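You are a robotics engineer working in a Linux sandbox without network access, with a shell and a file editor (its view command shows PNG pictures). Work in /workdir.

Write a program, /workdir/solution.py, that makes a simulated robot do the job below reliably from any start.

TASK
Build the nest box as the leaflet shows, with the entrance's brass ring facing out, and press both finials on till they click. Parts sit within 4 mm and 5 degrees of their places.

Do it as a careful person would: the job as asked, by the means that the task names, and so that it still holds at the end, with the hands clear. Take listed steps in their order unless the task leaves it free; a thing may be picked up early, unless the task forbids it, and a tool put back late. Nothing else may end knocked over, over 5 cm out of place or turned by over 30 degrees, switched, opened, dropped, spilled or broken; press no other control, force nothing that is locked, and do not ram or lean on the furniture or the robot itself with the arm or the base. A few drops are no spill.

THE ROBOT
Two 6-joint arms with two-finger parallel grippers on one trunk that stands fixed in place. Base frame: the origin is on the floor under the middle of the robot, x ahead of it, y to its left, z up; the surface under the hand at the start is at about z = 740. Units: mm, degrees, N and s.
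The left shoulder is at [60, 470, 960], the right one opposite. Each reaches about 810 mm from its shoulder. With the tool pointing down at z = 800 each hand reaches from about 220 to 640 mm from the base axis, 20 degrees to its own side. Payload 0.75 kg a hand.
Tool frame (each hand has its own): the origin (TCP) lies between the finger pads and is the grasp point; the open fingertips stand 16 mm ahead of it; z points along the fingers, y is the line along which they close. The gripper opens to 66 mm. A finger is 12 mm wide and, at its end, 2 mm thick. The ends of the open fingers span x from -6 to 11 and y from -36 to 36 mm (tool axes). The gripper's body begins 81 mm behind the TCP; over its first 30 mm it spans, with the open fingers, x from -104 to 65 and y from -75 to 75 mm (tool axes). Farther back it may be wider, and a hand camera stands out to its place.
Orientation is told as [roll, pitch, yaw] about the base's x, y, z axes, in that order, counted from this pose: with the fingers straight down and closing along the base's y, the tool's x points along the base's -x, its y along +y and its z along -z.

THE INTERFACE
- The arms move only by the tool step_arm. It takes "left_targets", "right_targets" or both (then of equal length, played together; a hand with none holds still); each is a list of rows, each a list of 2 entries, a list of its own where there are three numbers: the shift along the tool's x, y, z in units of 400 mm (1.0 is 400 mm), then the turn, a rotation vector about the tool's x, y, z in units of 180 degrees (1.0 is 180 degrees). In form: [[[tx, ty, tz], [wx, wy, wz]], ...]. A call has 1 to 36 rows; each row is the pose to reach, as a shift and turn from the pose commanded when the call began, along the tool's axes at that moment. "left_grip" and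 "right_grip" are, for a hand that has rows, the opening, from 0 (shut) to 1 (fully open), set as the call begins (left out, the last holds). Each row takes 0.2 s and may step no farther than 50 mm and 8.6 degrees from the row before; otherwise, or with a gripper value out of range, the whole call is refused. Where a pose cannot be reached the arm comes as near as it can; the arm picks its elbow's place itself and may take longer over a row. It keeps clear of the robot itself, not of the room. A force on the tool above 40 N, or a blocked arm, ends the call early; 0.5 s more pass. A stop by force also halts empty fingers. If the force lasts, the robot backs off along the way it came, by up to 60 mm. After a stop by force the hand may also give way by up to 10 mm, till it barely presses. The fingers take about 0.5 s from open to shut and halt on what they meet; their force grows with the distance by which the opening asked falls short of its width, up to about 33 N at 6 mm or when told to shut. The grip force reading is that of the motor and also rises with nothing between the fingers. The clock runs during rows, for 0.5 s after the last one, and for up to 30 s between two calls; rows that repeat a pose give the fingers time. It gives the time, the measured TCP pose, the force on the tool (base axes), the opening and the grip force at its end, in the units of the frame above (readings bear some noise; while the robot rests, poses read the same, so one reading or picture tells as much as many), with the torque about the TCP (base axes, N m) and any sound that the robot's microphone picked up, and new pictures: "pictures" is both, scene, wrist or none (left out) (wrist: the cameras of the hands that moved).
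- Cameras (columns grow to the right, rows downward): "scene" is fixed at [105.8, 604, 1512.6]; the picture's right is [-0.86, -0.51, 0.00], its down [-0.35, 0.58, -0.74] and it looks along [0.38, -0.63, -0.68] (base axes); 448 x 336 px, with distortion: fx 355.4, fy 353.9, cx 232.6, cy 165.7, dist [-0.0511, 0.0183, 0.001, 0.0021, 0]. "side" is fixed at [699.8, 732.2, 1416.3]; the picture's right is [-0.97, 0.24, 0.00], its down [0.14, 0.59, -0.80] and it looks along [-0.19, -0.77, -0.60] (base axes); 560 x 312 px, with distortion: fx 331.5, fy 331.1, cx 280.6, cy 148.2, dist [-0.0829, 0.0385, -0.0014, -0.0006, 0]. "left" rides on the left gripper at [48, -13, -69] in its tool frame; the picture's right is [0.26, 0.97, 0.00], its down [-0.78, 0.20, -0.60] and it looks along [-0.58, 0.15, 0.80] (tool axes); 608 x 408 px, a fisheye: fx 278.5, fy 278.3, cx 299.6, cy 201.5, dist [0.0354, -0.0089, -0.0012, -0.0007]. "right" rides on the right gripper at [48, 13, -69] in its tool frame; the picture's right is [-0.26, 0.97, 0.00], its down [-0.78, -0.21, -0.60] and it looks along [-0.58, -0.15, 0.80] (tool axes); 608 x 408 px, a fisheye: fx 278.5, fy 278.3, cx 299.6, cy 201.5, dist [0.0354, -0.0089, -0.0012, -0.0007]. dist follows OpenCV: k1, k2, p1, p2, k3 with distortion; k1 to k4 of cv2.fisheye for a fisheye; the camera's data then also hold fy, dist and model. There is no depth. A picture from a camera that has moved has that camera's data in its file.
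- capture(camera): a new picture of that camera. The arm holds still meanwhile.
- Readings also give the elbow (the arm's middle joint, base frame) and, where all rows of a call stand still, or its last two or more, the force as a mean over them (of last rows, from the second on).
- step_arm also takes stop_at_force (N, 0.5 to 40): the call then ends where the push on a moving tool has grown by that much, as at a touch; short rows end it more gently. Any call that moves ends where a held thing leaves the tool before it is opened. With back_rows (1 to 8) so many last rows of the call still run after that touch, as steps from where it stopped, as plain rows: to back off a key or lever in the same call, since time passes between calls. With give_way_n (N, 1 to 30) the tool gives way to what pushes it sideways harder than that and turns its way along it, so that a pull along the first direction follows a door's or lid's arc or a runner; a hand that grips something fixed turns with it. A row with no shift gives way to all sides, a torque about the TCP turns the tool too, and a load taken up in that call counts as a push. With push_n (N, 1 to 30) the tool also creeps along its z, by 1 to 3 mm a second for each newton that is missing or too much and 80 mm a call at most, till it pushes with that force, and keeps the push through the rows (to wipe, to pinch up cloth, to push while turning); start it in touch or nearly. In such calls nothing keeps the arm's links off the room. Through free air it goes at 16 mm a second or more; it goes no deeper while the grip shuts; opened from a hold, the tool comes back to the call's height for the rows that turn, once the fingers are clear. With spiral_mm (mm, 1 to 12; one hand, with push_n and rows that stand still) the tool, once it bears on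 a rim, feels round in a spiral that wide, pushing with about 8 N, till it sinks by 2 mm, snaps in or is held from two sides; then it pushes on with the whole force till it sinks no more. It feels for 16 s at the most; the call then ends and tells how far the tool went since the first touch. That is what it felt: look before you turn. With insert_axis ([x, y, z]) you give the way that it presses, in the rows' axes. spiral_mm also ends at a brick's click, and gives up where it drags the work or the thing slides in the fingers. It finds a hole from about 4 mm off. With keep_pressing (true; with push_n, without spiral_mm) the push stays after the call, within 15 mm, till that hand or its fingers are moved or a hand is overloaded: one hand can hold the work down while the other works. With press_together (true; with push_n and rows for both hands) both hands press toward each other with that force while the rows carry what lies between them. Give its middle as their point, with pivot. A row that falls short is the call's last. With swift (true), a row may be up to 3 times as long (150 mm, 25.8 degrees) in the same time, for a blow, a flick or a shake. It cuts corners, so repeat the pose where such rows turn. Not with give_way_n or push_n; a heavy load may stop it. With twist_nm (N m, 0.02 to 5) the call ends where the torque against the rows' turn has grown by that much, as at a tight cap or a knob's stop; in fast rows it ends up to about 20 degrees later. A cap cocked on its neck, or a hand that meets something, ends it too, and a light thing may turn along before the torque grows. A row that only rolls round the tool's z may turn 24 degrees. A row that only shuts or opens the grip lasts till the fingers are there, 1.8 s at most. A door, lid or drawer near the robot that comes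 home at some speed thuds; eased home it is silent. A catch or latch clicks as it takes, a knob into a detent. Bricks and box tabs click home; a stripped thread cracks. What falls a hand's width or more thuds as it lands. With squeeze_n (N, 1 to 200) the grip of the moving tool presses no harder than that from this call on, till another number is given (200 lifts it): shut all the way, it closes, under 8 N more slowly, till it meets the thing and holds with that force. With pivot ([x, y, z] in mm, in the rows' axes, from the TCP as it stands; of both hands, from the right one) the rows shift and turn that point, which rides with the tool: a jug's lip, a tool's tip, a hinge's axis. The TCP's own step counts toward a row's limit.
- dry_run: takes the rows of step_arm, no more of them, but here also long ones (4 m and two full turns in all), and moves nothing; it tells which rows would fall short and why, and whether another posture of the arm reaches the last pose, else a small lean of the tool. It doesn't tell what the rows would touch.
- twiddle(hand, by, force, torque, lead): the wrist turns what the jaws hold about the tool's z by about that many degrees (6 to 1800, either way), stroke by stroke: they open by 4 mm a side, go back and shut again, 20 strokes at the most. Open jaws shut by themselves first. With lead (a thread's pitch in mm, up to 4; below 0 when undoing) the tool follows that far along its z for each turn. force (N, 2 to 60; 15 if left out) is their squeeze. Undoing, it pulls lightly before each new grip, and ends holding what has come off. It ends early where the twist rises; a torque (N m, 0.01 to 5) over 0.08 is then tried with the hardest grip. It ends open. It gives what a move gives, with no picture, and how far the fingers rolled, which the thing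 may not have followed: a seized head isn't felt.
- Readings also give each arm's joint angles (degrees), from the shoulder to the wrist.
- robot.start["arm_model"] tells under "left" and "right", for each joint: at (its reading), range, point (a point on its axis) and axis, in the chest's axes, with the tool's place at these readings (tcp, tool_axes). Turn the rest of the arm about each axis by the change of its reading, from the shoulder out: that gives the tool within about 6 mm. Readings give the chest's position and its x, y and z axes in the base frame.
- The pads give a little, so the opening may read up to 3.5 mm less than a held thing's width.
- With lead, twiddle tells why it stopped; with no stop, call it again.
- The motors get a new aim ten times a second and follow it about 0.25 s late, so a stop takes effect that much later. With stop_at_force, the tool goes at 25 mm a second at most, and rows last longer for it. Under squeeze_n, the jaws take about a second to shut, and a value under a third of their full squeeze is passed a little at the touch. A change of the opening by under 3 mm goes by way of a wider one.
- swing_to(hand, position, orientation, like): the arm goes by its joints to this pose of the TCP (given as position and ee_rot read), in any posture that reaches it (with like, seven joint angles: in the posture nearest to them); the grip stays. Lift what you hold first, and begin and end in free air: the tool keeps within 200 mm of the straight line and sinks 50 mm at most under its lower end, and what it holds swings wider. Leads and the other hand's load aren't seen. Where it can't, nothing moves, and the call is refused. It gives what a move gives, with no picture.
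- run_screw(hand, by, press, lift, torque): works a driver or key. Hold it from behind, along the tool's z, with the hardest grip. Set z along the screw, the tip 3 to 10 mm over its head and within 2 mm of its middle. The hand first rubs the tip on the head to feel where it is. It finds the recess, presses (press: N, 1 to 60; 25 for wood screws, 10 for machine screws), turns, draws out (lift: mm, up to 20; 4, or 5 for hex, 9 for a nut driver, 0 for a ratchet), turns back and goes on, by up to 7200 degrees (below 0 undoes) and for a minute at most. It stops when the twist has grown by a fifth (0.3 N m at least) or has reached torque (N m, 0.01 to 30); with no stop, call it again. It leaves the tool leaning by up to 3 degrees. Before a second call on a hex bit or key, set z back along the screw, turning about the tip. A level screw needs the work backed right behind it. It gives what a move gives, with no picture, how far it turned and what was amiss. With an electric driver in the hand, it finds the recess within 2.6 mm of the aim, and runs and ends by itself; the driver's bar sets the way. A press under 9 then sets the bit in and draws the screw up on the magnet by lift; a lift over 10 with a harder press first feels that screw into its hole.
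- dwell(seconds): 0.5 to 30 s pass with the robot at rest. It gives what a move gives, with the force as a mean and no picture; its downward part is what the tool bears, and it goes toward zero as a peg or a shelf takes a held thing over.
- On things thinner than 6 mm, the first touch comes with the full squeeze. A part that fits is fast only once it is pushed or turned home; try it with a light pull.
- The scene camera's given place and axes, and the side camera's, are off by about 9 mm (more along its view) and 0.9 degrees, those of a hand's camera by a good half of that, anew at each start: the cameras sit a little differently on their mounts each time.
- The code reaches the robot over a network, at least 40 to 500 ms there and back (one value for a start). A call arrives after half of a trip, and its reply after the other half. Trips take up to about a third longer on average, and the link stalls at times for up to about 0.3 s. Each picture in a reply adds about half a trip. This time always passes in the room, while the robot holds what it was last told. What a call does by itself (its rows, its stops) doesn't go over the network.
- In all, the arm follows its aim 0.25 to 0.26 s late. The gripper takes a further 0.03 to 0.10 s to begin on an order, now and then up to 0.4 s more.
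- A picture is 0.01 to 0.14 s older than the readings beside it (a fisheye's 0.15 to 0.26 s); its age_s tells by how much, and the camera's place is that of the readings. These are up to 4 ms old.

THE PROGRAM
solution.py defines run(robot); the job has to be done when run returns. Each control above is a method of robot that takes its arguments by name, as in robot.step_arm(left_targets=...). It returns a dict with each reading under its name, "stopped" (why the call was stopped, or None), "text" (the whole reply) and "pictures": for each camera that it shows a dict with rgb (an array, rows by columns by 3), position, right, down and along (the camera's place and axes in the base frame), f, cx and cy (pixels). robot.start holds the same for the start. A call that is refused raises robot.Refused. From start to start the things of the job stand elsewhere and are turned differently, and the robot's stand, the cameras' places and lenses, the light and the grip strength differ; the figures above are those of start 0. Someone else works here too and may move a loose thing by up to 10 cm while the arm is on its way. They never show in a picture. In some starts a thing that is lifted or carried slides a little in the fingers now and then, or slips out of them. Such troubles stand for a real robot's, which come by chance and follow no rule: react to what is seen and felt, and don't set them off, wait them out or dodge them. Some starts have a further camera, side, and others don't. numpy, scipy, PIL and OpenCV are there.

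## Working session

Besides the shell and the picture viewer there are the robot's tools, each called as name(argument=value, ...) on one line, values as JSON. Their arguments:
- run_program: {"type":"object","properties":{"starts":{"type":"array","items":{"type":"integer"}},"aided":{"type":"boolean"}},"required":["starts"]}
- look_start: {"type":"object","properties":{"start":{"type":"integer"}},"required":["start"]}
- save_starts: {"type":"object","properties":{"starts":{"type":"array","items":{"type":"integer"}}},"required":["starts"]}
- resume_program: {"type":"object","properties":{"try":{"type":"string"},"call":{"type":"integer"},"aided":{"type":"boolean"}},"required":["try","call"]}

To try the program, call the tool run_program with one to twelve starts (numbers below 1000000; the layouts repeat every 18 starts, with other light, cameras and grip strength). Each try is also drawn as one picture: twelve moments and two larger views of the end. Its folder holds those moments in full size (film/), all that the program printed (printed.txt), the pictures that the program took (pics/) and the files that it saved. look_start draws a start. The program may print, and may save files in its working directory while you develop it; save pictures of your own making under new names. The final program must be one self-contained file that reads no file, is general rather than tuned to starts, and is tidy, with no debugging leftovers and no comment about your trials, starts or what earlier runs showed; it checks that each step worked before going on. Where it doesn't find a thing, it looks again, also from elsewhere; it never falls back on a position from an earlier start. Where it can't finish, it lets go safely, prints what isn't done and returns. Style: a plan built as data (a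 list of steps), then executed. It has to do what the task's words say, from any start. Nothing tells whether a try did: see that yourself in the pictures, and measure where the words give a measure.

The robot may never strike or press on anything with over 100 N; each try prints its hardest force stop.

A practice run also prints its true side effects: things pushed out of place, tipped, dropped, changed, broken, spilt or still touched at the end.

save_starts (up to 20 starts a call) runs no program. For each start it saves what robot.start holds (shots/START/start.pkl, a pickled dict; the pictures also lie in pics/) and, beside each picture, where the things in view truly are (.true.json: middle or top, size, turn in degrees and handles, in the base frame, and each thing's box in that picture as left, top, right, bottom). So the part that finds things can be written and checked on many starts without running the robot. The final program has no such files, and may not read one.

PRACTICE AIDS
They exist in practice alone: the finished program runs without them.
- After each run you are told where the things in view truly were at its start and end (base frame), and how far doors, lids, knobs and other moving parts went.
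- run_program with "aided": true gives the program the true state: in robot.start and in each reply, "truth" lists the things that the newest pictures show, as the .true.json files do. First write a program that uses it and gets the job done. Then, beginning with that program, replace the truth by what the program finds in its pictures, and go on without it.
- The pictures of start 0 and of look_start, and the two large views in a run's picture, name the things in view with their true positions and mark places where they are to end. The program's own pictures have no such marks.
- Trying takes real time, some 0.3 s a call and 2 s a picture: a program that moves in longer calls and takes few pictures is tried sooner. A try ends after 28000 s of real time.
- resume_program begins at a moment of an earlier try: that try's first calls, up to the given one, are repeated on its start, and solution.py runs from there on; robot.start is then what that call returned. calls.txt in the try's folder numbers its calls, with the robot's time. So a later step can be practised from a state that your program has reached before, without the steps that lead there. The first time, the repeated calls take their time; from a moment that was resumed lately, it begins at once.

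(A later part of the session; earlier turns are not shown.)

```bash
cd /workdir && cat src/i_grips.py
```

```text
# ---------------------------------------------------------------- grips and places


class Grip:
    """The tool's pose in a part's frame. A loose grip will only do to bring the part nearer."""

    def __init__(self, T, width, price, loose, spare):
        self.T, self.width, self.price, self.loose = T, width, price, loose
        self.open, self.loosed = min(OPEN, width + spare), width + 8


def pinches(point, closing, ahead, tilts, width, price=0.0, loose=False, spare=16):
    grips = []
    for tilt, y in itertools.product(tilts, (closing, -closing)):
        z = turn(closing * tilt) @ ahead
        T = pose(point, np.array([np.cross(y, z), y, z]).T) @ pose(-PAD)
        grips.append(Grip(T, width, price + (tilt / 40) ** 2, loose, spare))
    return grips


def around(point, tilts, width, **how):
    return [g for yaw in range(0, 360, 15) for g in pinches(point, rz(yaw) @ Y, -UP, tilts, width, **how)]


TILTS = (0, 12, -12, 24, -24, 36, -36, 48, -48, 60, -60, 72, -72)
WALL_GRIPS = [g for x, z in itertools.product((0, 12, -12, 24, -24), (110, 119, 129))
              for g in pinches((x, 0, z), Y, -UP, TILTS, 8, (x / 16) ** 2 + ((z - 110) / 11) ** 2)]
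WALL_GRIPS += [g for x in (36, -36) for g in pinches((x, 0, 119), Y, -UP, TILTS, 8, 2, loose=True)]
POST_GRIPS = [g for closing, z in itertools.product((X, Y), (106, 72, 128))
              for g in pinches((0, 0, z), closing, -UP, TILTS, 28, abs(z - 106) / 12, loose=z > 110)]
POST_GRIPS += [g for closing, z in itertools.product((X, Y), (40, 65))
               for g in pinches((0, 0, z), closing, -UP, (75, -75, 90, -90, 110, -110), 28, 2, loose=True)]
GRIPS = {
    'post': POST_GRIPS, 'wall': WALL_GRIPS, 'entrance': WALL_GRIPS,
    'gable': pinches((0, 0, 42), Y, -UP, TILTS, 24) + around((0, 0, 84), (20, 40, 60), 7.7, price=3, loose=True),
    'roof': [g for end, inset in itertools.product((1, -1), (5, 14, 24))
             for g in pinches((0, 0, 55 + end * (55 - inset)), Y, -end * UP, TILTS, 10, 2 - inset / 12)],
    'ridge': [g for x in (0, 25, -25, 65, -65)
              for g in pinches((x, 0, 14), Y, -UP, TILTS, 46, (x / 25) ** 2, loose=abs(x) > 30)],
    'finial': around((0, 0, 13), (0, 15, 30, 45, 60), 22),
    'perch': pinches((-19, 0, 4), Y, -UP, (-14, -24, -36), 13.2)
    + pinches((-19, 0, 4), Y, -UP, (0, 18, 36, -50), 13.2, loose=True),
    'floor': [g for quarter, y in itertools.product(range(0, 360, 90), (PITCH, -PITCH))
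              for g in pinches(rz(quarter) @ [72, y, 18], rz(quarter) @ X, -UP, (0, 12, -12, 24, -24), 16, spare=8)],
}
GRIPS = {kind: [g for g in grips if gap_between(SHAPES['palm'], g.T, SHAPES[kind], np.eye(4), 12) > 10]
         for kind, grips in GRIPS.items()}
HALF_TURN = [np.eye(4), pose(R=rz(180))]
SAME = {
    'floor': [np.eye(4)], 'post': [np.eye(4)], 'entrance': [np.eye(4)], 'wall': HALF_TURN, 'gable': HALF_TURN,
    'ridge': HALF_TURN, 'roof': HALF_TURN + [pose((0, 0, 110), rx(180)) @ T for T in HALF_TURN],
    'finial': [pose(R=rz(a)) for a in range(0, 360, 15)], 'perch': [pose(R=rx(a)) for a in range(0, 360, 15)],
}


class Place:
    """Where a part sits in the floor board's frame. It goes in along axis by depth; its points meet parts of the
    kind onto. It may be let go while it is short of its seat by slack."""

    def __init__(self, kind, T, axis, depth, points, onto, slack=3.2):
        self.kind, self.T, self.axis, self.depth, self.onto, self.slack = kind, T, unit(axis), depth, onto, slack
        self.mouth = apply(T, points) - self.axis * depth

    def at(self, out):
        return shifted(self.T, -self.axis * out)

    def frame(self, world):
        """The floor board's pose, bent to suit where the mating parts truly stand."""
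        floor = world.of_kind('floor')[0]
        mates = [body for body in world.of_kind(self.onto) if body.home is not None]
        if not mates:
            return floor.pose()
        mates = [min(mates, key=lambda body: norm(apply(body.home, body.shape.middle) - p)) for p in self.mouth]
        found = np.array([apply(mate.local @ inv(mate.home), p) for mate, p in zip(mates, self.mouth)])
        R = turn(np.degrees(np.cross(unit(self.mouth[-1] - self.mouth[0]), unit(found[-1] - found[0]))))
        return floor.pose() @ pose(found.mean(0), R) @ pose(-self.mouth.mean(0))


class Berth(Place):
    """The slot in a rack that a part came from."""

    def __init__(self, kind, rack, T):
        points = [(0, 0, -16)] if kind == 'post' else [(46, 0, 0), (-46, 0, 0)]
        super().__init__(kind, T, -UP, 16 if kind == 'post' else 20, points, None)
        self.rack = rack

    def frame(self, world):
        return self.rack.pose()


def post_place(x, y):
    return Place('post', pose((x * PITCH, y * PITCH, 18), rz(math.degrees(math.atan2(y, x)) + 135)), -UP, 16,
                 [(0, 0, -16)], None)


def wall_place(kind, yaw):
    return Place(kind, pose(R=rz(yaw)) @ pose((0, -PITCH, 18)), -UP, 140, [(46, 0, 0), (-46, 0, 0)], 'post')


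def gable_place(x):
    return Place('gable', pose((x * PITCH, 0, 158), rz(90)), -UP, 12, [(PITCH, 0, 0), (-PITCH, 0, 0)], 'post')


def roof_place(y):
    out, up = unit([0, y, 1]), unit([0, -y, 1])
    T = pose([0, y * 53.9, 190.1] + 5 * out - 55 * up, np.array([np.cross(out, up), out, up]).T)
    return Place('roof', T, -out, 15, [(PITCH, -5, 55), (-PITCH, -5, 55)], 'gable')


def finial_place(x):
    return Place('finial', pose((x * PITCH, 0, 251)), -UP, 10, [(0, 0, 0)], 'gable')


PERCH_PLACE = Place('perch', pose((-60, 0, 78)), X, 16, [(16, 0, 0)], 'entrance')
RIDGE_PLACE = Place('ridge', pose((0, 0, 229)), -UP, 32, [(PITCH, 0, 0), (-PITCH, 0, 0)], 'gable', slack=7)
HOUSE = Shape().box((-95, -80, 0), (80, 80, 160), edges=False).prism(
    [(-100, 150), (100, 150), (0, 270)], -88, 88, axes=(1, 2, 0), edges=False).finish(15)
REACH_BACK, LIFT, HOVER = 50.0, 40.0, 4.5


def backed(T, part=1.0):
    """Where the hand waits before it takes the grip T, and where it goes after letting go."""
    T = np.array(T)
    way = unit(0.6 * (UP - T[..., 2:3, 1] * T[..., :3, 1]) - T[..., :3, 2])
    T[..., :3, 3] += part * REACH_BACK * way
    return T


class Station:
    """Where a hand takes or leaves a part. Each of the ways is a row of the part's poses that ends at rest. With a
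    site, the hand also keeps clear of the house that is to stand there."""

    def __init__(self, world, part, ways, tight=False, site=None):
        self.world, self.part, self.ways, self.tight, self.site = world, part, np.array(ways), tight, site
        self.grips, self.known, self.rooms = GRIPS[part.kind], {}, {}
        tools = self.ways[:, ::-1, None] @ np.array([grip.T for grip in self.grips])
        self.tools = np.concatenate([tools, backed(tools[:, :1], 0.4), backed(tools[:, :1])], 1)
        self.price = {arm: arm.strain(self.tools).max(1) for arm in world.arms}

    def room(self, arm):
        if arm not in self.rooms:
            planned = [] if self.site is None else [(HOUSE, self.site, 0.0)]
            self.rooms[arm] = Room(self.world, arm, [self.part], (), planned)
        return self.rooms[arm]

    def fits(self, arm, T, width):
        room, hand = self.room(arm), arm.hand(T, width)
        if self.tight and self.part.kind == 'roof':
            # The lower finger stays against the board as the hand opens, and may just brush the other board.
            hand = arm.hand(T, 5.0)
        return room.gap(hand[:2], 2.0, 0.8) >= 0.8 and room.gap(hand[2:] + arm.links(arm.solve(T)), 9.0, 8.0) >= 8

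    def free(self, arm, way, number):
        """Whether the arm and its hand are clear of everything with this grip."""
        if (arm, way, number) not in self.known:
            grip = self.grips[number]
            width = grip.loosed if self.tight else grip.open
            self.known[arm, way, number] = all(self.fits(arm, T, width) for T in self.tools[way, :, number])
        return self.known[arm, way, number]


def resting(world, part, T, site=None):
    return Station(world, part, [[shifted(T, UP * LIFT) @ same, T @ same] for same in SAME[part.kind]], site=site)


def seat(world, part, place, frame):
    outs = (place.depth + HOVER + RUN, place.depth / 2, 0)
    return Station(world, part, [[frame @ place.at(out) @ same for out in outs] for same in SAME[part.kind]], True)


Move = collections.namedtuple('Move', 'price part arm grip way')


def firm(arm, grip):
    return not grip.loose


def anyhow(arm, grip):
    return True


def prices(source, target, allowed):
    return np.array([source.price[arm][0] + target.price[arm]
                     + [grip.price if allowed(arm, grip) else np.inf for grip in source.grips]
                     for arm in source.world.arms])


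def moves(source, target, allowed=firm, limit=1000):
    """Yields the moves from source to target in one grip, the best first."""
    total = prices(source, target, allowed)
    for index in np.argsort(total, None)[:min(limit, np.isfinite(total).sum())]:
        side, way, number = np.unravel_index(index, total.shape)
        arm = source.world.arms[side]
        if source.free(arm, 0, number) and target.free(arm, way, number):
            yield Move(total[side, way, number], source.part, arm, source.grips[number], way)


def cheapest(*arguments):
    return next(moves(*arguments), None)


def arms_apart(T, *both):
    """Whether the arms of two moves keep clear of each other while both grip the part at T."""
    ours, theirs = (move.arm.bulk(move.arm.solve(T @ move.grip.T), move.grip.open) for move in both)
    return all(gap_between(*a, *b, 21) > 20 for a, b in itertools.product(ours, theirs))


def passing(source, target, allowed):
    """The price, the two moves and the pose in the air by which a part goes from one hand to the other."""
    world, part, options = source.world, source.part, []
    leans = [90 * X, -90 * X] if part.kind == 'roof' else [0 * X]
    if tilt_of(part.pose()) > 45:
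        leans += [angle * unit(np.cross(part.pose()[2, :3], UP)) for angle in (40, 80)]
    for x, z, lean, yaw in itertools.product((300, 370), (900, 980, 1060), leans, range(0, 360, 30)):
        T = pose((x, 0, z), rz(yaw) @ turn(lean)) @ pose(-part.shape.middle)
        if source.room(world.arms[0]).gap([(part.shape, T)]) > 25:
            air = Station(world, part, [[T]])
            least = prices(source, air, anyhow).min((1, 2))[::-1] + prices(air, target, allowed).min((1, 2))
            options.append((least.min(), world.arms[1 - least.argmin()], air, T))
    best = (math.inf, None, None, None)
    for least, giver, air, T in sorted(options, key=lambda option: option[0]):
        if least + 2 >= best[0]:
            break
        takes = moves(air, target, lambda arm, grip: arm is not giver and allowed(arm, grip), 150)
        for second in itertools.islice(takes, 6):
            gives = moves(source, air, lambda arm, grip: arm is giver
                          and norm(apply(grip.T, PAD) - apply(second.grip.T, PAD)) > 34, 60)
            first = next((move for move in gives if arms_apart(T, move, second)), None)
            if first and first.price + second.price < best[0]:
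                best = (first.price + second.price, first, second, T)
    return best


# ---------------------------------------------------------------- room on the table

SITE, SITE_YAW = np.array([365.0, 45.0]), -5.0


def on_table(world, outline, margin):
    return depth_in(world.table, outline).min() >= margin


def site_for(world):
    """Where both arms can work on the floor board, with its mortises over the table and nothing fixed in its way."""
    floor, best = world.of_kind('floor')[0], (math.inf, None)
    outlines = [footprint(body.shape, body.pose()) for body in world.of_kind('leaflet', *RACKS)]
    yaw = max(SITE_YAW, yaw_of(floor.pose()) - 25)
    for x, y in itertools.product(range(330, 500, 5), range(-60, 121, 5)):
        T = pose((x, y, TABLE), rz(yaw))
        if on_table(world, apply(T, np.pad(CORNERS, ((0, 0), (0, 1)))), 8):
            there, swept = footprint(floor.shape, T), footprint(floor.shape, floor.pose(), T)
            price = (((x, y) - SITE) ** 2 / [600, 400]).sum()
            price += sum(max(0.0, 25 - apart(outline, there)) ** 2 / 30 + 100 * (apart(outline, swept) < 0)
                         for outline in outlines)
            best = min(best, (price, T), key=lambda option: option[0])
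    if best[1] is None:
        raise Trouble('no room on the table to build')
    return best[1]


def in_way(world, part, site, swept):
    """Whether a loose part lies where the floor board has to pass, or too near the site to be taken later."""
    outline = footprint(part.shape, part.pose())
    if apart(outline, swept) < 12:
        return True
    if apart(outline, footprint(HOUSE, site)) > 90:
        return False
    later = resting(world, part, part.pose(), site)
    move = cheapest(later, later, anyhow)
    return move is None or move.price > 6


def free_spots(world, part, area):
    """Poses on the table where the part would lie clear of the area and of all else, the handiest first."""
    others = [footprint(body.shape, body.pose()) for body in world.bodies if body is not part] + [area]
    yaws = {'finial': [0], 'perch': [-40, -10, 20]}.get(part.kind, range(0, 180, 30))
    spots = []
    for x, y, yaw in itertools.product(range(250, 641, 30), range(-570, 631, 30), yaws):
        T = pose((x, y, TABLE - part.shape.low[2]), rz(yaw))
        outline = footprint(part.shape, T)
        if math.hypot(x - 60, abs(y) - 470) < 640 and on_table(world, outline, 10):
            if all(apart(outline, other) > 22 for other in others):
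                room = min(apart(outline, other) for other in others)
                spots.append((norm(T[:2, 3] - part.middle()[:2]) / 200 + 80 / room, T))
    return sorted(spots, key=lambda spot: spot[0])


def staging(world, part, place, frame, area):
    """The price, a move that sets the part down where it can well be taken for its place, and that spot."""
    source, target = resting(world, part, part.pose()), seat(world, part, place, frame)
    spots, rated, detour = free_spots(world, part, area), [], 12
    for price, T in spots[:80] + spots[80::1 + len(spots) // 160]:
        spot = resting(world, part, T, frame)
        least = price + prices(source, spot, anyhow).min() + min(detour, prices(spot, target, firm).min())
        rated.append((least, price, spot, T))
    best = (math.inf, None, None)
    for least, price, spot, T in sorted(rated, key=lambda option: option[0]):
        if least + 1 >= best[0]:
            break
        first = cheapest(source, spot, anyhow, 200)
        if first:
            second = cheapest(spot, target, firm, 200)
            price += first.price + min(detour, second.price if second else detour)
            best = min(best, (price, first, T @ SAME[part.kind][first.way]), key=lambda option: option[0])
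    return best
```

```bash
cd /workdir && awk '$1>=405' runs/024_start107/notes.txt | grep -v "^ *File\|^    " | cut -c1-170 | head -60; echo ======; awk '$1>=420 && $1<=500' runs/024_start90/notes.txt | cut -c1-170 | head -80
```

```text
405   hover (0.8, -4.67)
406   felt [-0.1  6.7  0.4  0.  -0.1 -0.2]
406   tap [-0.1  6.7  0.4  0.  -0.1 -0.2] IN
407   in -1.0 [-0.2  3.2  1.   0.4  0.  -0.6] [ 18.3 -16.2  -0.1]
408   push 4 [ 0.   0.1  2.3 -0.   0.  -1.2] [-3.8 -1.5  0.9] 9.5
410   watched 0.89 0.89 [-0.4  1.7  0.5  0.3  0.5 -1.3] 
410   seated [-0.4  1.7  0.5  0.3  0.5 -1.3] True True
413    poor post rack:10/27
413 DONE 0.92 174 0.3 -0.22 [-0.4  0.2 -0.1  0.2  0.2 -0.2]
413 STEP 14
413 KEPT k14 time 904.6
413 PASS right 2.7 2.51 [ 370.    0. 1049.] [ 0.6  0.  -0.8] [-0.6  0.  -0.8]
416   sighted 0.88 371 [ 0.  0. -0.  0. -0.  0.]
418   at grip 0.26 0.9
419   width 44.6 27.6
421   held 0.8 [-0.1 -0.2 -1.8 -0.5 -0.3  0.2] 44.6
423   ! stopped in row 9 (right hand): the held thing left the tool; the commanded pose is now the measured one {}
423 TROUBLE the ridge left the fingers
427    poor ridge:6/276
430    poor ridge:3/286
430   hunt white 1.0 0.44 2.21
430   cover 5408.5
430 RELOCATED ridge [ 533.7 -227.4  740. ] [ 551.6 -214.6  740. ] 0.45 [0. 0. 1.]
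430 PASS right 1.7 3.55 [ 300.    0. 1049.] [ 0.4  0.  -0.9] [-0.7  0.  -0.7]
433    poor wall:39/26 ridge:38/435
433   sighted 0.38 435 [0. 0. 0. 0. 0. 0.]
433 TROUBLE things are not where they were
437    poor ridge:41/285
437   hunt white 0.97 0.43 2.18
437   cover 5781.8
437 RELOCATED ridge [ 551.6 -214.6  740. ] [ 551.  -214.2  740. ] 0.43 [0. 0. 1.]
437 PASS right 4.96 3.48 [ 370.    0. 1049.] [ 0.4  0.  -0.9] [-0.7  0.  -0.7]
439    poor ridge:41/371
439   sighted 0.41 371 [0. 0. 0. 0. 0. 0.]
439 TROUBLE things are not where they were
443    poor ridge:42/285
443   hunt white 1.0 0.42 2.15
443   cover 5720.4995
443 RELOCATED ridge [ 551.  -214.2  740. ] [ 550.4 -216.3  740. ] 0.45 [0. 0. 1.]
443 PASS right 2.34 4.7 [ 300.    0. 1049.] [ 0.6  0.  -0.8] [-0.9  0.  -0.5]
446    poor ridge:36/459
446   sighted 0.36 459 [0. 0. 0. 0. 0. 0.]
446 TROUBLE things are not where they were
450    poor ridge:43/287
450   hunt white 0.96 0.4 2.12
450   cover 5747.8
450 RELOCATED ridge [ 550.4 -216.3  740. ] [ 550.8 -213.7  740. ] 0.41 [0. 0. 1.]
450 PASS right 1.7 4.7 [ 300.    0. 1049.] [ 0.4  0.  -0.9] [-0.9  0.  -0.5]
453    poor wall:50/26 ridge:39/435
453   sighted 0.39 435 [0. 0. 0. 0. 0. 0.]
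453 TROUBLE things are not where they were
457    poor ridge:40/285
457   hunt white 1.0 0.4 2.1
457   cover 5758.8
457 RELOCATED ridge [ 550.8 -213.7  740. ] [ 550.6 -217.7  740. ] 0.42 [0. 0. 1.]
457 PASS right 7.6 1.45 [ 300.    0. 1049.] [ 0.4  0.  -0.9] [-0.6  0.  -0.8]
459    poor ridge:33/250
459   sighted 0.33 250 [0. 0. 0. 0. 0. 0.]
459 TROUBLE things are not where they were
459 GIVE UP Traceback (most recent call last):
======
422   held 0.99 [-0.3 -0.1 -2.1  0.3  0.4  0. ] 9.5
425   watched 0.84 0.9 [-1.6 22.5 -0.6  0.   0.2  0.2] [ 0.7  0.1 -0.7]
426   hover (0.89, -3.55)
427   felt [ 0.3  6.1  0.2 -0.2 -0.3  0. ]
427   tap [ 0.3  6.1  0.2 -0.2 -0.3  0. ] IN
428   in -1.0 [-0.1  2.9  1.5  0.3  0.2 -0.3] [ 17.5 -17.2  -0.2]
429   push 4 [ 0.2 -0.3  3.7  0.1  0.1 -0.5] [-3.8 -0.6  1.9] 9.4
431   watched 0.88 0.9 [-0.8  1.1  1.7  0.1  1.4 -0.5] 
431   seated [-0.8  1.1  1.7  0.1  1.4 -0.5] True True
434 DONE 0.95 260 0.93 -0.33 [-0.2  0.1  0.4  0.1  0.5 -0.3]
434 STEP 14
434 KEPT k14 time 1003.0
434 PASS right 4.52 2.5 [ 370.    0. 1049.] [ 0.6  0.  -0.8] [-0.6  0.  -0.8]
436   sighted 0.9 371 [-0.  0. -0.  0. -0. -0.]
438   at grip 0.59 1.11
439   width 44.7 24.9
440   ! stopped in row 6 (right hand): the held thing left the tool; the commanded pose is now the measured one {}
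440 TROUBLE the ridge left the fingers
447 PASS right 4.51 3.55 [ 300.    0. 1049.] [ 0.4  0.  -0.9] [-0.7  0.  -0.7]
449   sighted 0.88 373 [ 0.1 -0.1 -0.  -0.   0.   0. ]
451   at grip 1.39 0.03
452   width 45.0 25.4
453   ! stopped in row 6 (right hand): the held thing left the tool; the commanded pose is now the measured one {}
453 TROUBLE the ridge left the fingers
459 PASS right 6.94 3.54 [ 300.    0. 1049.] [ 0.7  0.  -0.7] [-0.7  0.  -0.7]
461    poor wall:23/28
461   sighted 0.92 405 [ 0.1 -0.  -0.  -0.  -0.  -0. ]
463   at grip 0.91 0.5
464   width 44.7 25.1
466   held 0.8 [-1.2 -0.  -1.1 -0.2  0.5 -0.3] 44.7
467   ! stopped in row 1 (right hand): the held thing left the tool; the commanded pose is now the measured one {}
467 TROUBLE the ridge left the fingers
473 PASS right 7.18 4.69 [ 300.    0. 1049.] [ 0.6  0.  -0.8] [-0.9  0.  -0.5]
475   sighted 0.91 389 [ 0.1 -0.1 -0.  -0.   0.  -0. ]
477   at grip 1.48 1.07
478   width 44.8 24.9
480    poor wall:35/31
480   held 0.62 [ 1.1  0.1 -1.3  0.7 -0.3  0.2] 44.8
482   held 0.8 [ 1.   0.  -1.4  0.4 -0.1  0.6] 44.8
484   sighted 0.92 260 [-0.7 -0.4 -0.2 -0.   0.1 -0.1]
486   at grip 0.8 0.37
487   width 44.7 24.9
493   held 0.84 [-1.8  0.   0.2 -0.5  2.1  0.2] 44.7
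497   watched 0.87 0.93 [-0.3 -0.2 34.7  0.5  1.  -0.2] [-0.1  1.  -0.1]
498   hover (1.37, -4.97)
499   half [ 0.7 -1.  27.  -0.1 -0.2 -0. ]
500   felt [-1.1 -0.5 11.   0.8  1.3 -0.1]
```

```bash
cd /workdir && awk '$1>=270' runs/024_start96/notes.txt | grep -v "^ *File\|^    " | cut -c1-170 | head -70
```

```text
272 DONE 0.93 178 1.57 -1.41 [ 2.1  0.4  0.9 -0.1 -0.7 -1.2]
272 STEP 7
272 KEPT k7 time 638.8
272 FIT wall 0.2 left [463.8 352.1 817.3] z [-0.  0. -1.] [ -3.   0. 118.]
274   sighted 0.61 176 [ 0. -0.  0. -0.  0. -0.]
276   at grip 0.31 -0.3
277   width 6.6 33.2
279   held 0.81 [-0.1 -0.1 -0.3  1.1  0.2 -0.1] 6.6
282   held 0.72 [-0.  -0.2  1.   0.   0.6 -0.1] 6.6
286   watched 0.84 0.78 [  1.4   3.4 146.7  16.   -0.5  -0.2] [ 0.2  0.8 -0.6]
287   hover (1.06, -4.2)
288   felt [ -0.5  -2.  126.5  -0.8  -0.1  -0. ]
289   held 0.92 [ 1.3 -0.3  1.2 -0.6  0.3  0. ] 6.6
291   watched 1.0 0.78 [ -1.8  -4.7 123.1  -2.2   0.5  -0.6] 
291   tap [ -1.8  -4.7 123.1  -2.2   0.5  -0.6] beside
293   held 0.86 [ 0.1 -0.   2.  -0.4  0.5 -0.2] 6.6
296   watched 0.81 0.81 [  0.6   3.9 147.6  15.8  -0.3  -0.3] 
297   hover (0.85, -4.53)
298   felt [  1.2  -2.1 126.8  -0.6  -0.4   0.2]
299   held 0.91 [ 1.6 -0.2  1.4 -0.7 -0.1  0.1] 6.6
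301   watched 0.98 0.82 [ -0.4  -4.2 124.2  -2.1   0.5  -0.5] 
301   tap [ -0.4  -4.2 124.2  -2.1   0.5  -0.5] IN
302   in 92.55 [-0.7 -1.6 92.7 -0.   0.1  0.3] [ 2.5 -2.1  7.3]
303   in 60.55 [-0.7 -1.6 59.7 -0.   0.1  0.4] [ 0.7 -2.7  5.2]
304   in 28.55 [-0.6 -1.7 27.6  0.   0.1  0.4] [ 0.9 -2.3  5.4]
305   in -1.0 [-0.9 -1.3 -0.6  0.   0.1  0.3] [ 3.  -2.7  5.9]
306   push 4 [ 0.4 -1.2 -2.4 -0.1  0.   0.1] [  8.2 -11.2  14.2] 6.6
308    poor post:50/148
308   watched 0.68 0.74 [-0.5  0.8 -0.2  0.4  0.1 -0.2] 
308   seated [-0.5  0.8 -0.2  0.4  0.1 -0.2] True True
311 DONE 0.69 86 8.5 1.1 [-0.1 -0.7 -1.   3.  -0.2  0.6]
312    poor post:48/147
312 DONE 0.67 55 6.33 5.25 [ 1.3 -0.8 -5.3  2.1 -0.2  0.3]
312 TROUBLE the wall was not seen to stay in its place
316    poor wall:45/86
316   sighted 0.45 86 [ 0.  -0.1  0.1  0.  -0.  -0. ]
316 TROUBLE things are not where they were
319    poor wall:42/104
319 TROUBLE the wall has fallen flat and cannot be picked up
319 GIVE UP Traceback (most recent call last):
<run_path>.Hopeless: the wall has fallen flat and cannot be picked up
320 KEPT last time 763.6
```

```bash
cd /workdir && cat src/g_drive.py src/h_scout.py
```

```text
# ---------------------------------------------------------------- driving the arms

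FRICTION = np.array([0.16, 1.1, 0.33, 0.25, 0.25, 0.2])
RUN, LEAST_RUN = 16.0, np.array([0.35, 0.6, 0.5, 0.0, 0.5, 0.0])
STIFFNESS = np.array([2.0, 2.6, 4.6, 0.9, 0.9, 0.9])


def miss_of(T, goal):
    return np.concatenate([goal[:3, 3] - T[:3, 3], turn_of(goal[:3, :3] @ T[:3, :3].T)])


def stray(T, goal, points, axis):
    """How far the points, which ride with the tool, lie from where they would be at goal: across axis and along it."""
    off = apply(T @ inv(goal), points).reshape(-1, 3) - points
    return norm(off - np.outer(off @ axis, axis)).max(), (off @ axis).min()


class Driver:
    """Moves the arms. Each joint trails its command by its friction, so the command leads by that much."""

    def __init__(self, robot):
        self.robot, self.world = robot, World(robot.start)
        self.reply, self.sounds = robot.start, []

    def call(self, name, **arguments):
        self.reply = getattr(self.robot, name)(**arguments)
        self.world.read(self.reply)
        self.sounds.append(str(self.reply.get('heard')))
        return self.reply

    def send(self, arm, commands, width=None, rest=0, **extra):
        """Plays joint commands as rows; tells whether they all ran."""
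        rows, before = [], arm.command
        for q in commands:
            step = inv(arm.chain(before)[2]) @ arm.chain(q)[2]
            count = int(max(norm(step[:3, 3]) / 42, norm(turn_of(step)) / 7.5, np.abs(q - before).max() / 12)) + 1
            rows += list(np.linspace(before, q, count + 1)[1:])
            before = q
        rows += [before] * rest
        for part in np.array_split(rows, 1 + (len(rows) - 1) // 36):
            back = inv(arm.chain(arm.command)[2])
            targets = [twist_of(back @ arm.chain(q)[2]) for q in part]
            arguments = {arm.name + '_targets': [[(t[:3] / 400).tolist(), (t[3:] / 180).tolist()] for t in targets]}
            if width is not None:
                arguments[arm.name + '_grip'] = min(1.0, width / OPEN)
            reply = self.call('step_arm', **arguments, **extra)
            arm.command = part[-1]
            short = reply['stopped'] or any('out of reach' in key for key in reply)
            if short:
                arm.command, arm.heading = arm.q.copy(), np.zeros(6)
            if arm.held and not self.holds(arm):
                raise Trouble('the %s left the fingers' % arm.held.kind)
            if short:
                return False
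        return True

    @staticmethod
    def holds(arm):
        return arm.width > 0.4 * arm.grip.width

    def follow(self, arm, path, width=None, rest=0, trust=0.8):
        """Takes the joints through the angles in path, and learns by the share trust from where they end."""
        commands, mark = [], arm.command - arm.heading * FRICTION
        for q in path:
            going = np.abs(q - mark) > 0.15
            arm.heading = np.where(going, np.sign(q - mark), arm.heading)
            mark = np.where(going, q, mark)
            commands.append(q + arm.heading * FRICTION)
        if not self.send(arm, commands, width, rest):
            return False
        arm.command = arm.command + trust * (arm.q + arm.heading * FRICTION - arm.command)
        return True

    def travel(self, arm, goal, width=None, tries=3):
        """Goes to the joint angles goal through free air."""
        wide = arm.width if width is None else max(width, arm.width)
        way = [arm.q] + Room(self.world, arm).route(arm.q, goal, wide)
        path = []
        for a, b in zip(way, way[1:]):
            count = 2 + int(max(travel_length(b - a) / 38, np.abs(b - a).max() / 7))
            part = np.arange(1, count + 1) / count
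            path += list(a + (b - a) * (part - 0.6 * np.sin(2 * math.pi * part) / (2 * math.pi))[:, None])
        if not self.follow(arm, path, width, rest=1):
            # A nearly straight arm takes its own friction for a push.
            if not tries or arm.q[2] > 50:
                raise Trouble('the %s arm was stopped on its way' % arm.name)
            self.travel(arm, goal, width, tries - 1)

    @staticmethod
    def joints(arm, T):
        q = arm.solve(T, -5)
        if q is None:
            raise Trouble('the %s arm cannot reach' % arm.name)
        return q

    def line(self, arm, start, goal, step):
        count = 1 + int(max(norm(goal[:3, 3] - start[:3, 3]), 3 * norm(turn_of(inv(start) @ goal))) / step - 0.01)
        return [self.joints(arm, blend(start, goal, i / count)) for i in range(1, count + 1)]

    def glide(self, arm, goal, step=12.0, start=None, **how):
        """Takes the tool straight to the pose goal."""
        return self.follow(arm, self.line(arm, arm.tool() if start is None else start, goal, step), **how)

    def run_up(self, arm, goal, axis, trust, point=None, past=0.0):
        """Backs off and comes along axis to goal, or so far past it, in even steps, so that each joint stops alike
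        every time. Joints that would hardly move are set early and then kept still."""
        q = self.joints(arm, goal)
        rates = arm.rates(q, goal[:3, 3] if point is None else point) * np.repeat([1, 3], 3)[:, None]
        wanted = np.append(RUN * axis, np.zeros(3))
        way = np.linalg.lstsq(rates, wanted, rcond=0.01)[0]
        idle = np.abs(way) < LEAST_RUN
        aside = idle * LEAST_RUN * np.sign(rates.T @ wanted + [20, 0, 0, 0, 0, 0])
        way = np.linalg.lstsq(rates * ~idle, wanted, rcond=0.01)[0]
        first = RUN - min(past, 0.0)
        lefts = np.append(first, np.linspace(first, -past, 1 + round((first + past) / 4))) / RUN
        path = [q - way * left - aside * max(0, 1 - max(0, i - 1) / 2) for i, left in enumerate(lefts)]
        self.follow(arm, path, trust=trust)

    def push(self, arm, force, point):
        """Commands the joints so far past where they are that the tool presses with this force at point."""
        torque = np.degrees(arm.rates(arm.q, point)[:3].T @ force) / 1000
        arm.heading = np.where(np.abs(torque) > 0.6 * FRICTION * STIFFNESS, np.sign(torque), 0)
        goal = arm.q + arm.heading * FRICTION + torque / STIFFNESS
        self.send(arm, np.linspace(arm.command, goal, 4)[1:], rest=1)

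    def relax(self, arm):
        arm.heading = np.zeros(6)
        self.send(arm, [arm.q])

    def grip(self, arm, width):
        self.send(arm, [], width, rest=3)

    def photo(self, arm):
        return View(arm, Shot(self.robot.capture(camera=arm.name)['pictures'][arm.name]), self.reply)

    def look(self, arm, *questions):
        view = self.photo(arm)
        self.world.weigh(arm, view.shot, questions, lambda other: self.photo(other).shot)
        return view


# ---------------------------------------------------------------- looking around

STOCK = {'leaflet': 1, 'post rack': 1, 'wall rack': 1, 'roof rack': 1, 'ridge': 1, 'gable': 2, 'finial': 2, 'perch': 1}
LOOKOUTS = [(280, 270, 1070, 10, -12, 0), (370, 90, 1040, 50, 35, 160), (540, 130, 1030, 35, 45, 160),
            (660, 300, 1030, 15, 45, 160)]
NOWHERE = pose((0, 0, -5000))


class Scout(Driver):

    @property
    def floor(self):
        return self.world.of_kind('floor')[0]

    def park(self, arm):
        goal = arm.solve(aim((300, -330 * arm.side, 1090), 25 * arm.side, 15))
        if travel_length(goal - arm.q) > 60:
            self.travel(arm, goal)

    def rise(self, arm):
        """Takes a low, empty hand straight up from among the things on the table, if there is room for that."""
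        higher = arm.solve(shifted(arm.tool(), UP * 70))
        if arm.tool()[2, 3] < TABLE + 130 and not arm.held and higher is not None:
            if Room(self.world, arm).gap_at(higher, arm.width) > 10:
                self.glide(arm, arm.tool(higher))

    def retire(self):
        """Takes both hands clear, the higher one first unless the other is in its way."""
        arms = sorted(self.world.arms, key=lambda arm: -arm.tool()[2, 3])
        for arm in arms:
            with contextlib.suppress(Trouble):
                self.rise(arm)
                self.park(arm)
        for arm in arms:
            self.park(arm)

    def reach(self, arm, tools, width=None):
        """Goes to the first of these poses of the tool; the other arm makes way for them all."""
        world, other = self.world, self.world.other(arm)
        postures = [self.joints(arm, T) for T in tools]
        if not other.held:
            standing = [body for body in world.bodies if body is not arm.held]
            room, direct = Room(world, other, standing, postures), Room(world, arm, standing)
            ends = [(arm.q, direct.gap_at(arm.q, OPEN))]
            if room.gap_at(other.q, OPEN) < 15 or not direct.passable(arm.q, postures[0], OPEN, ends):
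                self.park(other)
        self.travel(arm, postures[0], width)

    def face(self, arm, points, distance, cost, shun=(), others=None):
        """Takes the arm to a good place to see the points from; tells whether it has one."""
        q = vantage(self.world, arm, points, distance, cost, shun, others)
        if q is not None:
            self.travel(arm, q, OPEN)
        return q is not None

    def review(self, views):
        """Takes in the pictures once more, with all that is known by now; yields each in its turn."""
        world = self.world
        for arm in world.arms:
            world.cov[arm.slot, arm.slot] += np.diag(0.2 * ARM_DOUBT) ** 2
        for view in views:
            world.read(view.reply)
            world.see(view.arm, view.shot)
            view.settle(world)
            yield view
        world.read(self.reply)
        world.table = table_outline(views)

    def hunt(self, likenesses, views):
        """The pose of a thing of one of these likenesses that is not yet known, or None."""
        taken = [footprint(body.shape, body.pose()) for body in self.world.bodies if body.middle()[2] > 0]
        options = [likeness.hunt(views, self.world.table, taken) for likeness in likenesses]
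        note('  hunt', likenesses[0].colour, *[x for option in options for x in (*option[2][:2], option[1])])
        covers = [likeness.cover(views, T) for likeness, (T, _, _) in zip(likenesses, options)]
        note('  cover', *covers)
        T, _, (colour, edges, _) = options[np.argmax(covers)]
        return T if colour + 2 * edges > (0.6 if likenesses[0].shape is PANEL else 1.15) else None

    def take_stock(self, kinds, views):
        world = self.world
        for kind in kinds:
            for _ in range(STOCK[kind] - len(world.of_kind(kind))):
                T = self.hunt([LIKENESS[kind]], views)
                if T is None:
                    break
                found = [world.add(kind, T, found_doubt(kind))]
                if kind in RACKS:
                    found += [world.add(RACKS[kind][0], pose(place), [0.7, 0.7, 0.3, 0.5, 0.5, 1], found[0])
                              for place in RACKS[kind][1]]
                for view, body in itertools.product(views, found):
                    view.blank(body.shape, view.back @ body.pose(), 5)

    def find_floor(self, views):
        options = [(*LIKENESS['floor'].hunt([view], self.world.table)[:2], view) for view in views]
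        T, score, view = max(options, key=lambda option: option[1])
        if score > 1.8:
            self.world.add('floor', T @ pose(R=rz(-90 * round(yaw_of(T) / 90))), ON_TABLE * [25, 25, 1, 1, 1, 5])
            views.sort(key=lambda other: other is not view)

    def groove_marks(self, view, post):
        """For the post's x and y, how much this picture speaks for a groove on that side and not on the opposite one:
        the middle of a grooved side differs in tone from both its flanks."""
        rows = np.array([(10.3, 0, 140.2), (12, 0, 140.2)] + [(14.2, 0, z) for z in range(10, 136, 12)])
        marks = []
        for yaw in range(0, 360, 90):
            points = apply(post.pose() @ pose(R=rz(yaw)), rows[:, None] + np.outer([-9.2, 9.2, -2.4, 0, 2.4], Y))
            pixels = view.pixels(points)
            shown = view.shot.inside(pixels) & ~self.world.hidden(view.arm, np.vstack(points)).reshape(-1, 5)
            shown = shown.all(1) & (norm(pixels[:, 0] - pixels[:, 1]) > 6)
            tone = view.shot.sample(view.tone, pixels)[..., 0]
            contrast = np.abs(tone[:, :2] - tone[:, 2:].mean(1, keepdims=True)).min(1)
            marks.append((np.minimum(contrast / 0.4, 1) - 0.4) @ (shown * np.where(rows[:, 2] > 140, 4, 1)))
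        return np.subtract(marks[:2], marks[2:])

    def ring_marks(self, view, wall):
        """For each face of the wall, how much this picture speaks for a brass ring: it is yellower than the wood."""
        marks = []
        for y in (-4.5, 4.5):
            points = apply(wall.pose(), [circle((0, y, 102), (0, 1, 0), radius, 24) for radius in (20, 31)])
            pixels = view.pixels(points)
            shown = (view.shot.inside(pixels) & ~self.world.hidden(view.arm, np.vstack(points)).reshape(2, -1)).all(0)
            yellow = view.shot.sample(view.tone, pixels) @ [0.5, 0.5, -1]
            shown &= norm(pixels[0] - pixels[1]) > 3
            marks.append(((yellow[0] - yellow[1]) / 0.15 - 0.4).clip(-0.6, 1)[shown].sum())
        return np.array(marks)

    def close_view(self, points, side):
        """Yields a picture of the points from that side and above, if an arm can get there."""
        arm = self.world.arms[int(points.mean(0)[1] < 0)]
        if self.face(arm, points, 220, lambda way: 100 * abs(way @ side + 0.7)):
            view = self.look(arm)
            view.settle(self.world)
            yield view

    def find_grooves(self, posts, views):
        """Finds which way each post's grooves face."""
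        marks = np.ones((len(posts), 2))
        for view in views:
            marks += [self.groove_marks(view, post) for post in posts]
        note('votes', *marks)
        for number, axis in np.ndindex(marks.shape):
            sides = [posts[number].pose() @ pose(R=rz(90 * axis + half)) for half in (0, 180)]
            for T in sorted(sides, key=lambda T: T[0, 0]):
                if abs(marks[number, axis]) < 8 and T[2, 0] > -0.5:
                    for view in self.close_view(apply(T, [(15, 0, 110), (11, 0, 141)]), T[:3, 0]):
                        marks += [self.groove_marks(view, post) for post in posts]
                        note('votes', *marks)
        for post, (x, y) in zip(posts, np.where(marks > 0, 1, -1)):
            self.world.relabel(post, 'post', math.degrees(math.atan2(y, x)) - 45)

    def find_entrance(self, views):
        """Finds which wall is the entrance, and which face its ring is on."""
        walls = self.world.of_kind('wall')
        marks = sum(np.array([self.ring_marks(view, wall) for wall in walls]) for view in self.review(views))
        for number, face in sorted(np.ndindex(marks.shape), key=lambda index: -marks[index]):
            if marks.max() < 25:
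                T = walls[number].pose() @ pose((0, 0, 102), rz(180 * face))
                for view in self.close_view(apply(T, circle((0, -5, 0), Y, 20, 8)), -T[:3, 1]):
                    marks += [self.ring_marks(view, wall) for wall in walls]
        note('rings', *marks)
        if marks.max() <= 15:
            raise Trouble('could not tell which wall is the entrance')
        number, face = np.unravel_index(marks.argmax(), marks.shape)
        self.world.relabel(walls[number], 'entrance', 180 * face)

    def further_views(self, views):
        """Yields new pictures of the spots on the table that the views show least."""
        world = self.world
        spots = table_grid(40).reshape(-1, 3)
        spots = spots[depth_in(world.table, spots) > 20]
        for body in world.bodies:
            if body.middle()[2] > 0:
                spots = spots[depth_in(footprint(body.shape, body.pose()), spots) < -10]
        while len(spots):
            shown = sum(view.shot.sample(view.open, view.pixels(spots[None]))[0] for view in views)
            spot = spots[(shown + (spots[:, 0] - 500).clip(0) / 150).argmin()]
            spots = spots[norm(spots - spot) > 130]
            view = self.inspect(spot)
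            if view:
                yield view

    def inspect(self, spot, *questions):
        """A picture of this spot of the table from well above, or None."""
        for arm in sorted(self.world.arms, key=lambda arm: norm(arm.shoulder - spot)):
            if not arm.held:
                if not self.world.other(arm).held:
                    self.park(self.world.other(arm))
                if self.face(arm, spot, 290, lambda way: 60 * (1 + way[2])):
                    view = self.look(arm, *questions)
                    view.settle(self.world)
                    return view
        return None

    def survey(self):
        """Finds all the parts, and with them how the arms and their cameras truly stand."""
        world = self.world
        world.forget()
        views = [self.photo(arm) for arm in world.arms]
        for arm in world.arms:
            self.park(world.other(arm))
            for x, y, z, heading, tilt, roll in LOOKOUTS:
                self.travel(arm, arm.solve(aim((x, -y * arm.side, z), heading * arm.side, tilt, roll * arm.side), -3))
                views.append(self.photo(arm))
        self.identify(views)

    def identify(self, views):
        world = self.world
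        list(self.review(views))
        for view in itertools.chain([None], itertools.islice(self.further_views(views), 10)):
            views += [view] if view else []
            if not world.of_kind('floor'):
                self.find_floor(views)
                list(self.review(views))
            self.take_stock(['leaflet', *RACKS], views)
            if all(world.of_kind(kind) for kind in RACKS) and not world.of_kind('entrance'):
                self.find_grooves(world.of_kind('post'), self.review(views))
                self.find_entrance(views)
            self.take_stock(STOCK, views)
            missing = [kind for kind, count in (STOCK | {'floor': 1}).items()
                       if kind != 'leaflet' and len(world.of_kind(kind)) < count]
            if not missing:
                list(self.review(views))
                return
        raise Trouble('could not find: ' + ', '.join(missing))

    def audit(self, view):
        """Marks the loose things that the picture should show and does not."""
        world = self.world
        doubtful = [body for body in world.of_kind('floor', *LOOSE)
                    if body.holder is None and body.marks.seen > 15 and body.fit < 0.55]
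        if doubtful:
            view.settle(world)
        for body in doubtful:
            likeness, T = LIKENESS[body.kind], body.pose()
            points = apply(T, likeness.inner)
            body.local = NOWHERE
            pixels = view.pixels(points)
            pixels = pixels[view.shot.inside(pixels) & ~world.hidden(view.arm, points)]
            body.local = T
            if len(pixels) > 25:
                body.lost |= view.shot.sample(view.colours['table'].astype(np.float32), pixels[None]).mean() > 0.4

    def relocate(self, part):
        """Finds a thing anew that is not where it was."""
        world, before = self.world, part.pose()
        riders = [body for body in world.bodies if body.holder is part]
        likenesses = [each[part.kind] for each in (LIKENESS, TOPPLED) if part.kind in each]
        likenesses = [house_likeness(part, riders)] if riders else likenesses
        for arm in world.arms:
            self.rise(arm)
        first = self.inspect(before[:3, 3] * [1, 1, 0] + UP * TABLE)
        world.put(part, NOWHERE, ON_TABLE)
        views = []
        for view in filter(None, itertools.chain([first], itertools.islice(self.further_views(views), 10))):
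            view.settle(world)
            views.append(view)
            T = self.hunt(likenesses, views)
            if T is not None:
                break
        else:
            raise Hopeless('could not find the %s again' % part.kind)
        world.lay(part, T @ pose(R=rz(90 * round(yaw_of(inv(T) @ before) / 90))) if part is self.floor else T)
        world.weigh(view.arm, view.shot, [swapped(part)] if reversible(part) else [])
        part.lost = False
        note('RELOCATED', part.kind, before[:3, 3], part.pose()[:3, 3], part.fit, part.pose()[:3, 2])
        if part.kind == 'post':
            view.settle(world)
            self.find_grooves([part], [view])
```

```bash
cd /workdir && sed -n '/^SHAPES\|^def ridge\|ridge/,+3p' src/b_shape.py | head -70; grep -h "  width" runs/024_start90/notes.txt | awk '{printf "%s/%s ",$3,$4}'; echo; grep -h "  width" runs/024_start107/notes.txt | awk '{printf "%s/%s ",$3,$4}'; echo; for d in runs/02[0-4]_*; do [ -f $d/notes.txt ] && awk -v d=$(basename $d) '/  width 4[3-6]/{printf "%s ",$4;n=1} /ridge left the f/{printf "LEFT "} END{if(n)print d}' $d/notes.txt; done | tail -50 | paste -sd'|' | fold -w 200
```

```text
def ridge_shape():
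    outline = [(-14, 0), (14, 0), (23, 9.2), (23, 12.8), (14, 22), (-14, 22), (-23, 12.8), (-23, 9.2)]
    shape = Shape(pale=True).prism(outline, -88, 88, axes=(1, 2, 0))
    return shape.ring((-PITCH, 0, 22), UP, 3.9).ring((PITCH, 0, 22), UP, 3.9)
SHAPES = {name: shape.finish() for name, shape in {
    'floor': floor_shape(), 'post': post_shape(), 'wall': wall_shape(False), 'entrance': wall_shape(True),
    'gable': gable_shape(), 'roof': roof_shape(), 'ridge': ridge_shape(),
    'finial': Shape().lathe((0, 0, 0), UP, [(10.6, 0), (10.6, 11.5), (6, 13.7), (11.7, 20.7), (9.9, 27.9), (0.5, 33)],
11.7/25.3 15.6/25.1 27.1/25.8 27.0/25.2 27.5/24.7 27.0/25.0 27.2/25.5 7.0/24.8 6.9/25.1 7.0/24.8 4.9/24.9 12.0/25.2 23.1/25.3 6.6/25.2 23.3/25.3 9.5/24.8 9.7/25.2 9.5/25.2 44.7/24.9 45.0/25.4 44.7/25.1 44.8/24.9 44.7/24.9 20.3/24.3 20.7/24.8 21.0/24.8 
11.7/28.0 15.2/27.4 27.0/27.8 27.0/28.2 26.8/27.9 27.5/27.6 7.0/27.8 7.0/28.1 6.8/27.6 5.7/28.0 11.7/28.1 23.3/27.9 6.9/27.7 23.1/27.9 9.4/28.0 9.9/28.4 9.5/28.9 44.6/27.6 
33.7 020_start45|30.2 30.1 020_start71|29.2 29.2 020_start72|22.6 23.5 020_start73|33.3 32.5 020_start75|33.2 32.8 020_start76|32.6 32.8 020_start77|25.7 26.4 25.8 020_start78|22.2 LEFT 22.4 21.8 020_
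start79|21.7 22.0 020_start80|21.3 20.6 020_start82|20.7 21.1 020_start83|32.2 LEFT 32.4 021_start81|30.0 29.6 LEFT 021_start86|32.8 32.7 LEFT 021_start88|32.2 32.7 023_start110|27.8 28.1 023_start115
|24.6 LEFT 24.8 24.7 023_start90|28.1 023_start91|23.9 023_start93|33.1 LEFT 32.9 32.8 023_start94|32.7 023_start95|33.1 32.8 LEFT 32.5 32.4 023_start96|33.4 33.6 024_start100|22.4 23.3 024_start101|3
3.1 33.0 024_start102|32.6 33.0 024_start103|33.3 32.8 024_start104|19.8 20.1 024_start105|32.5 32.8 024_start106|27.6 LEFT 024_start107|24.9 LEFT 25.4 LEFT 25.1 LEFT 24.9 24.9 024_start90|32.9 024_st
art95|33.3 024_start96|33.0 024_start99
```

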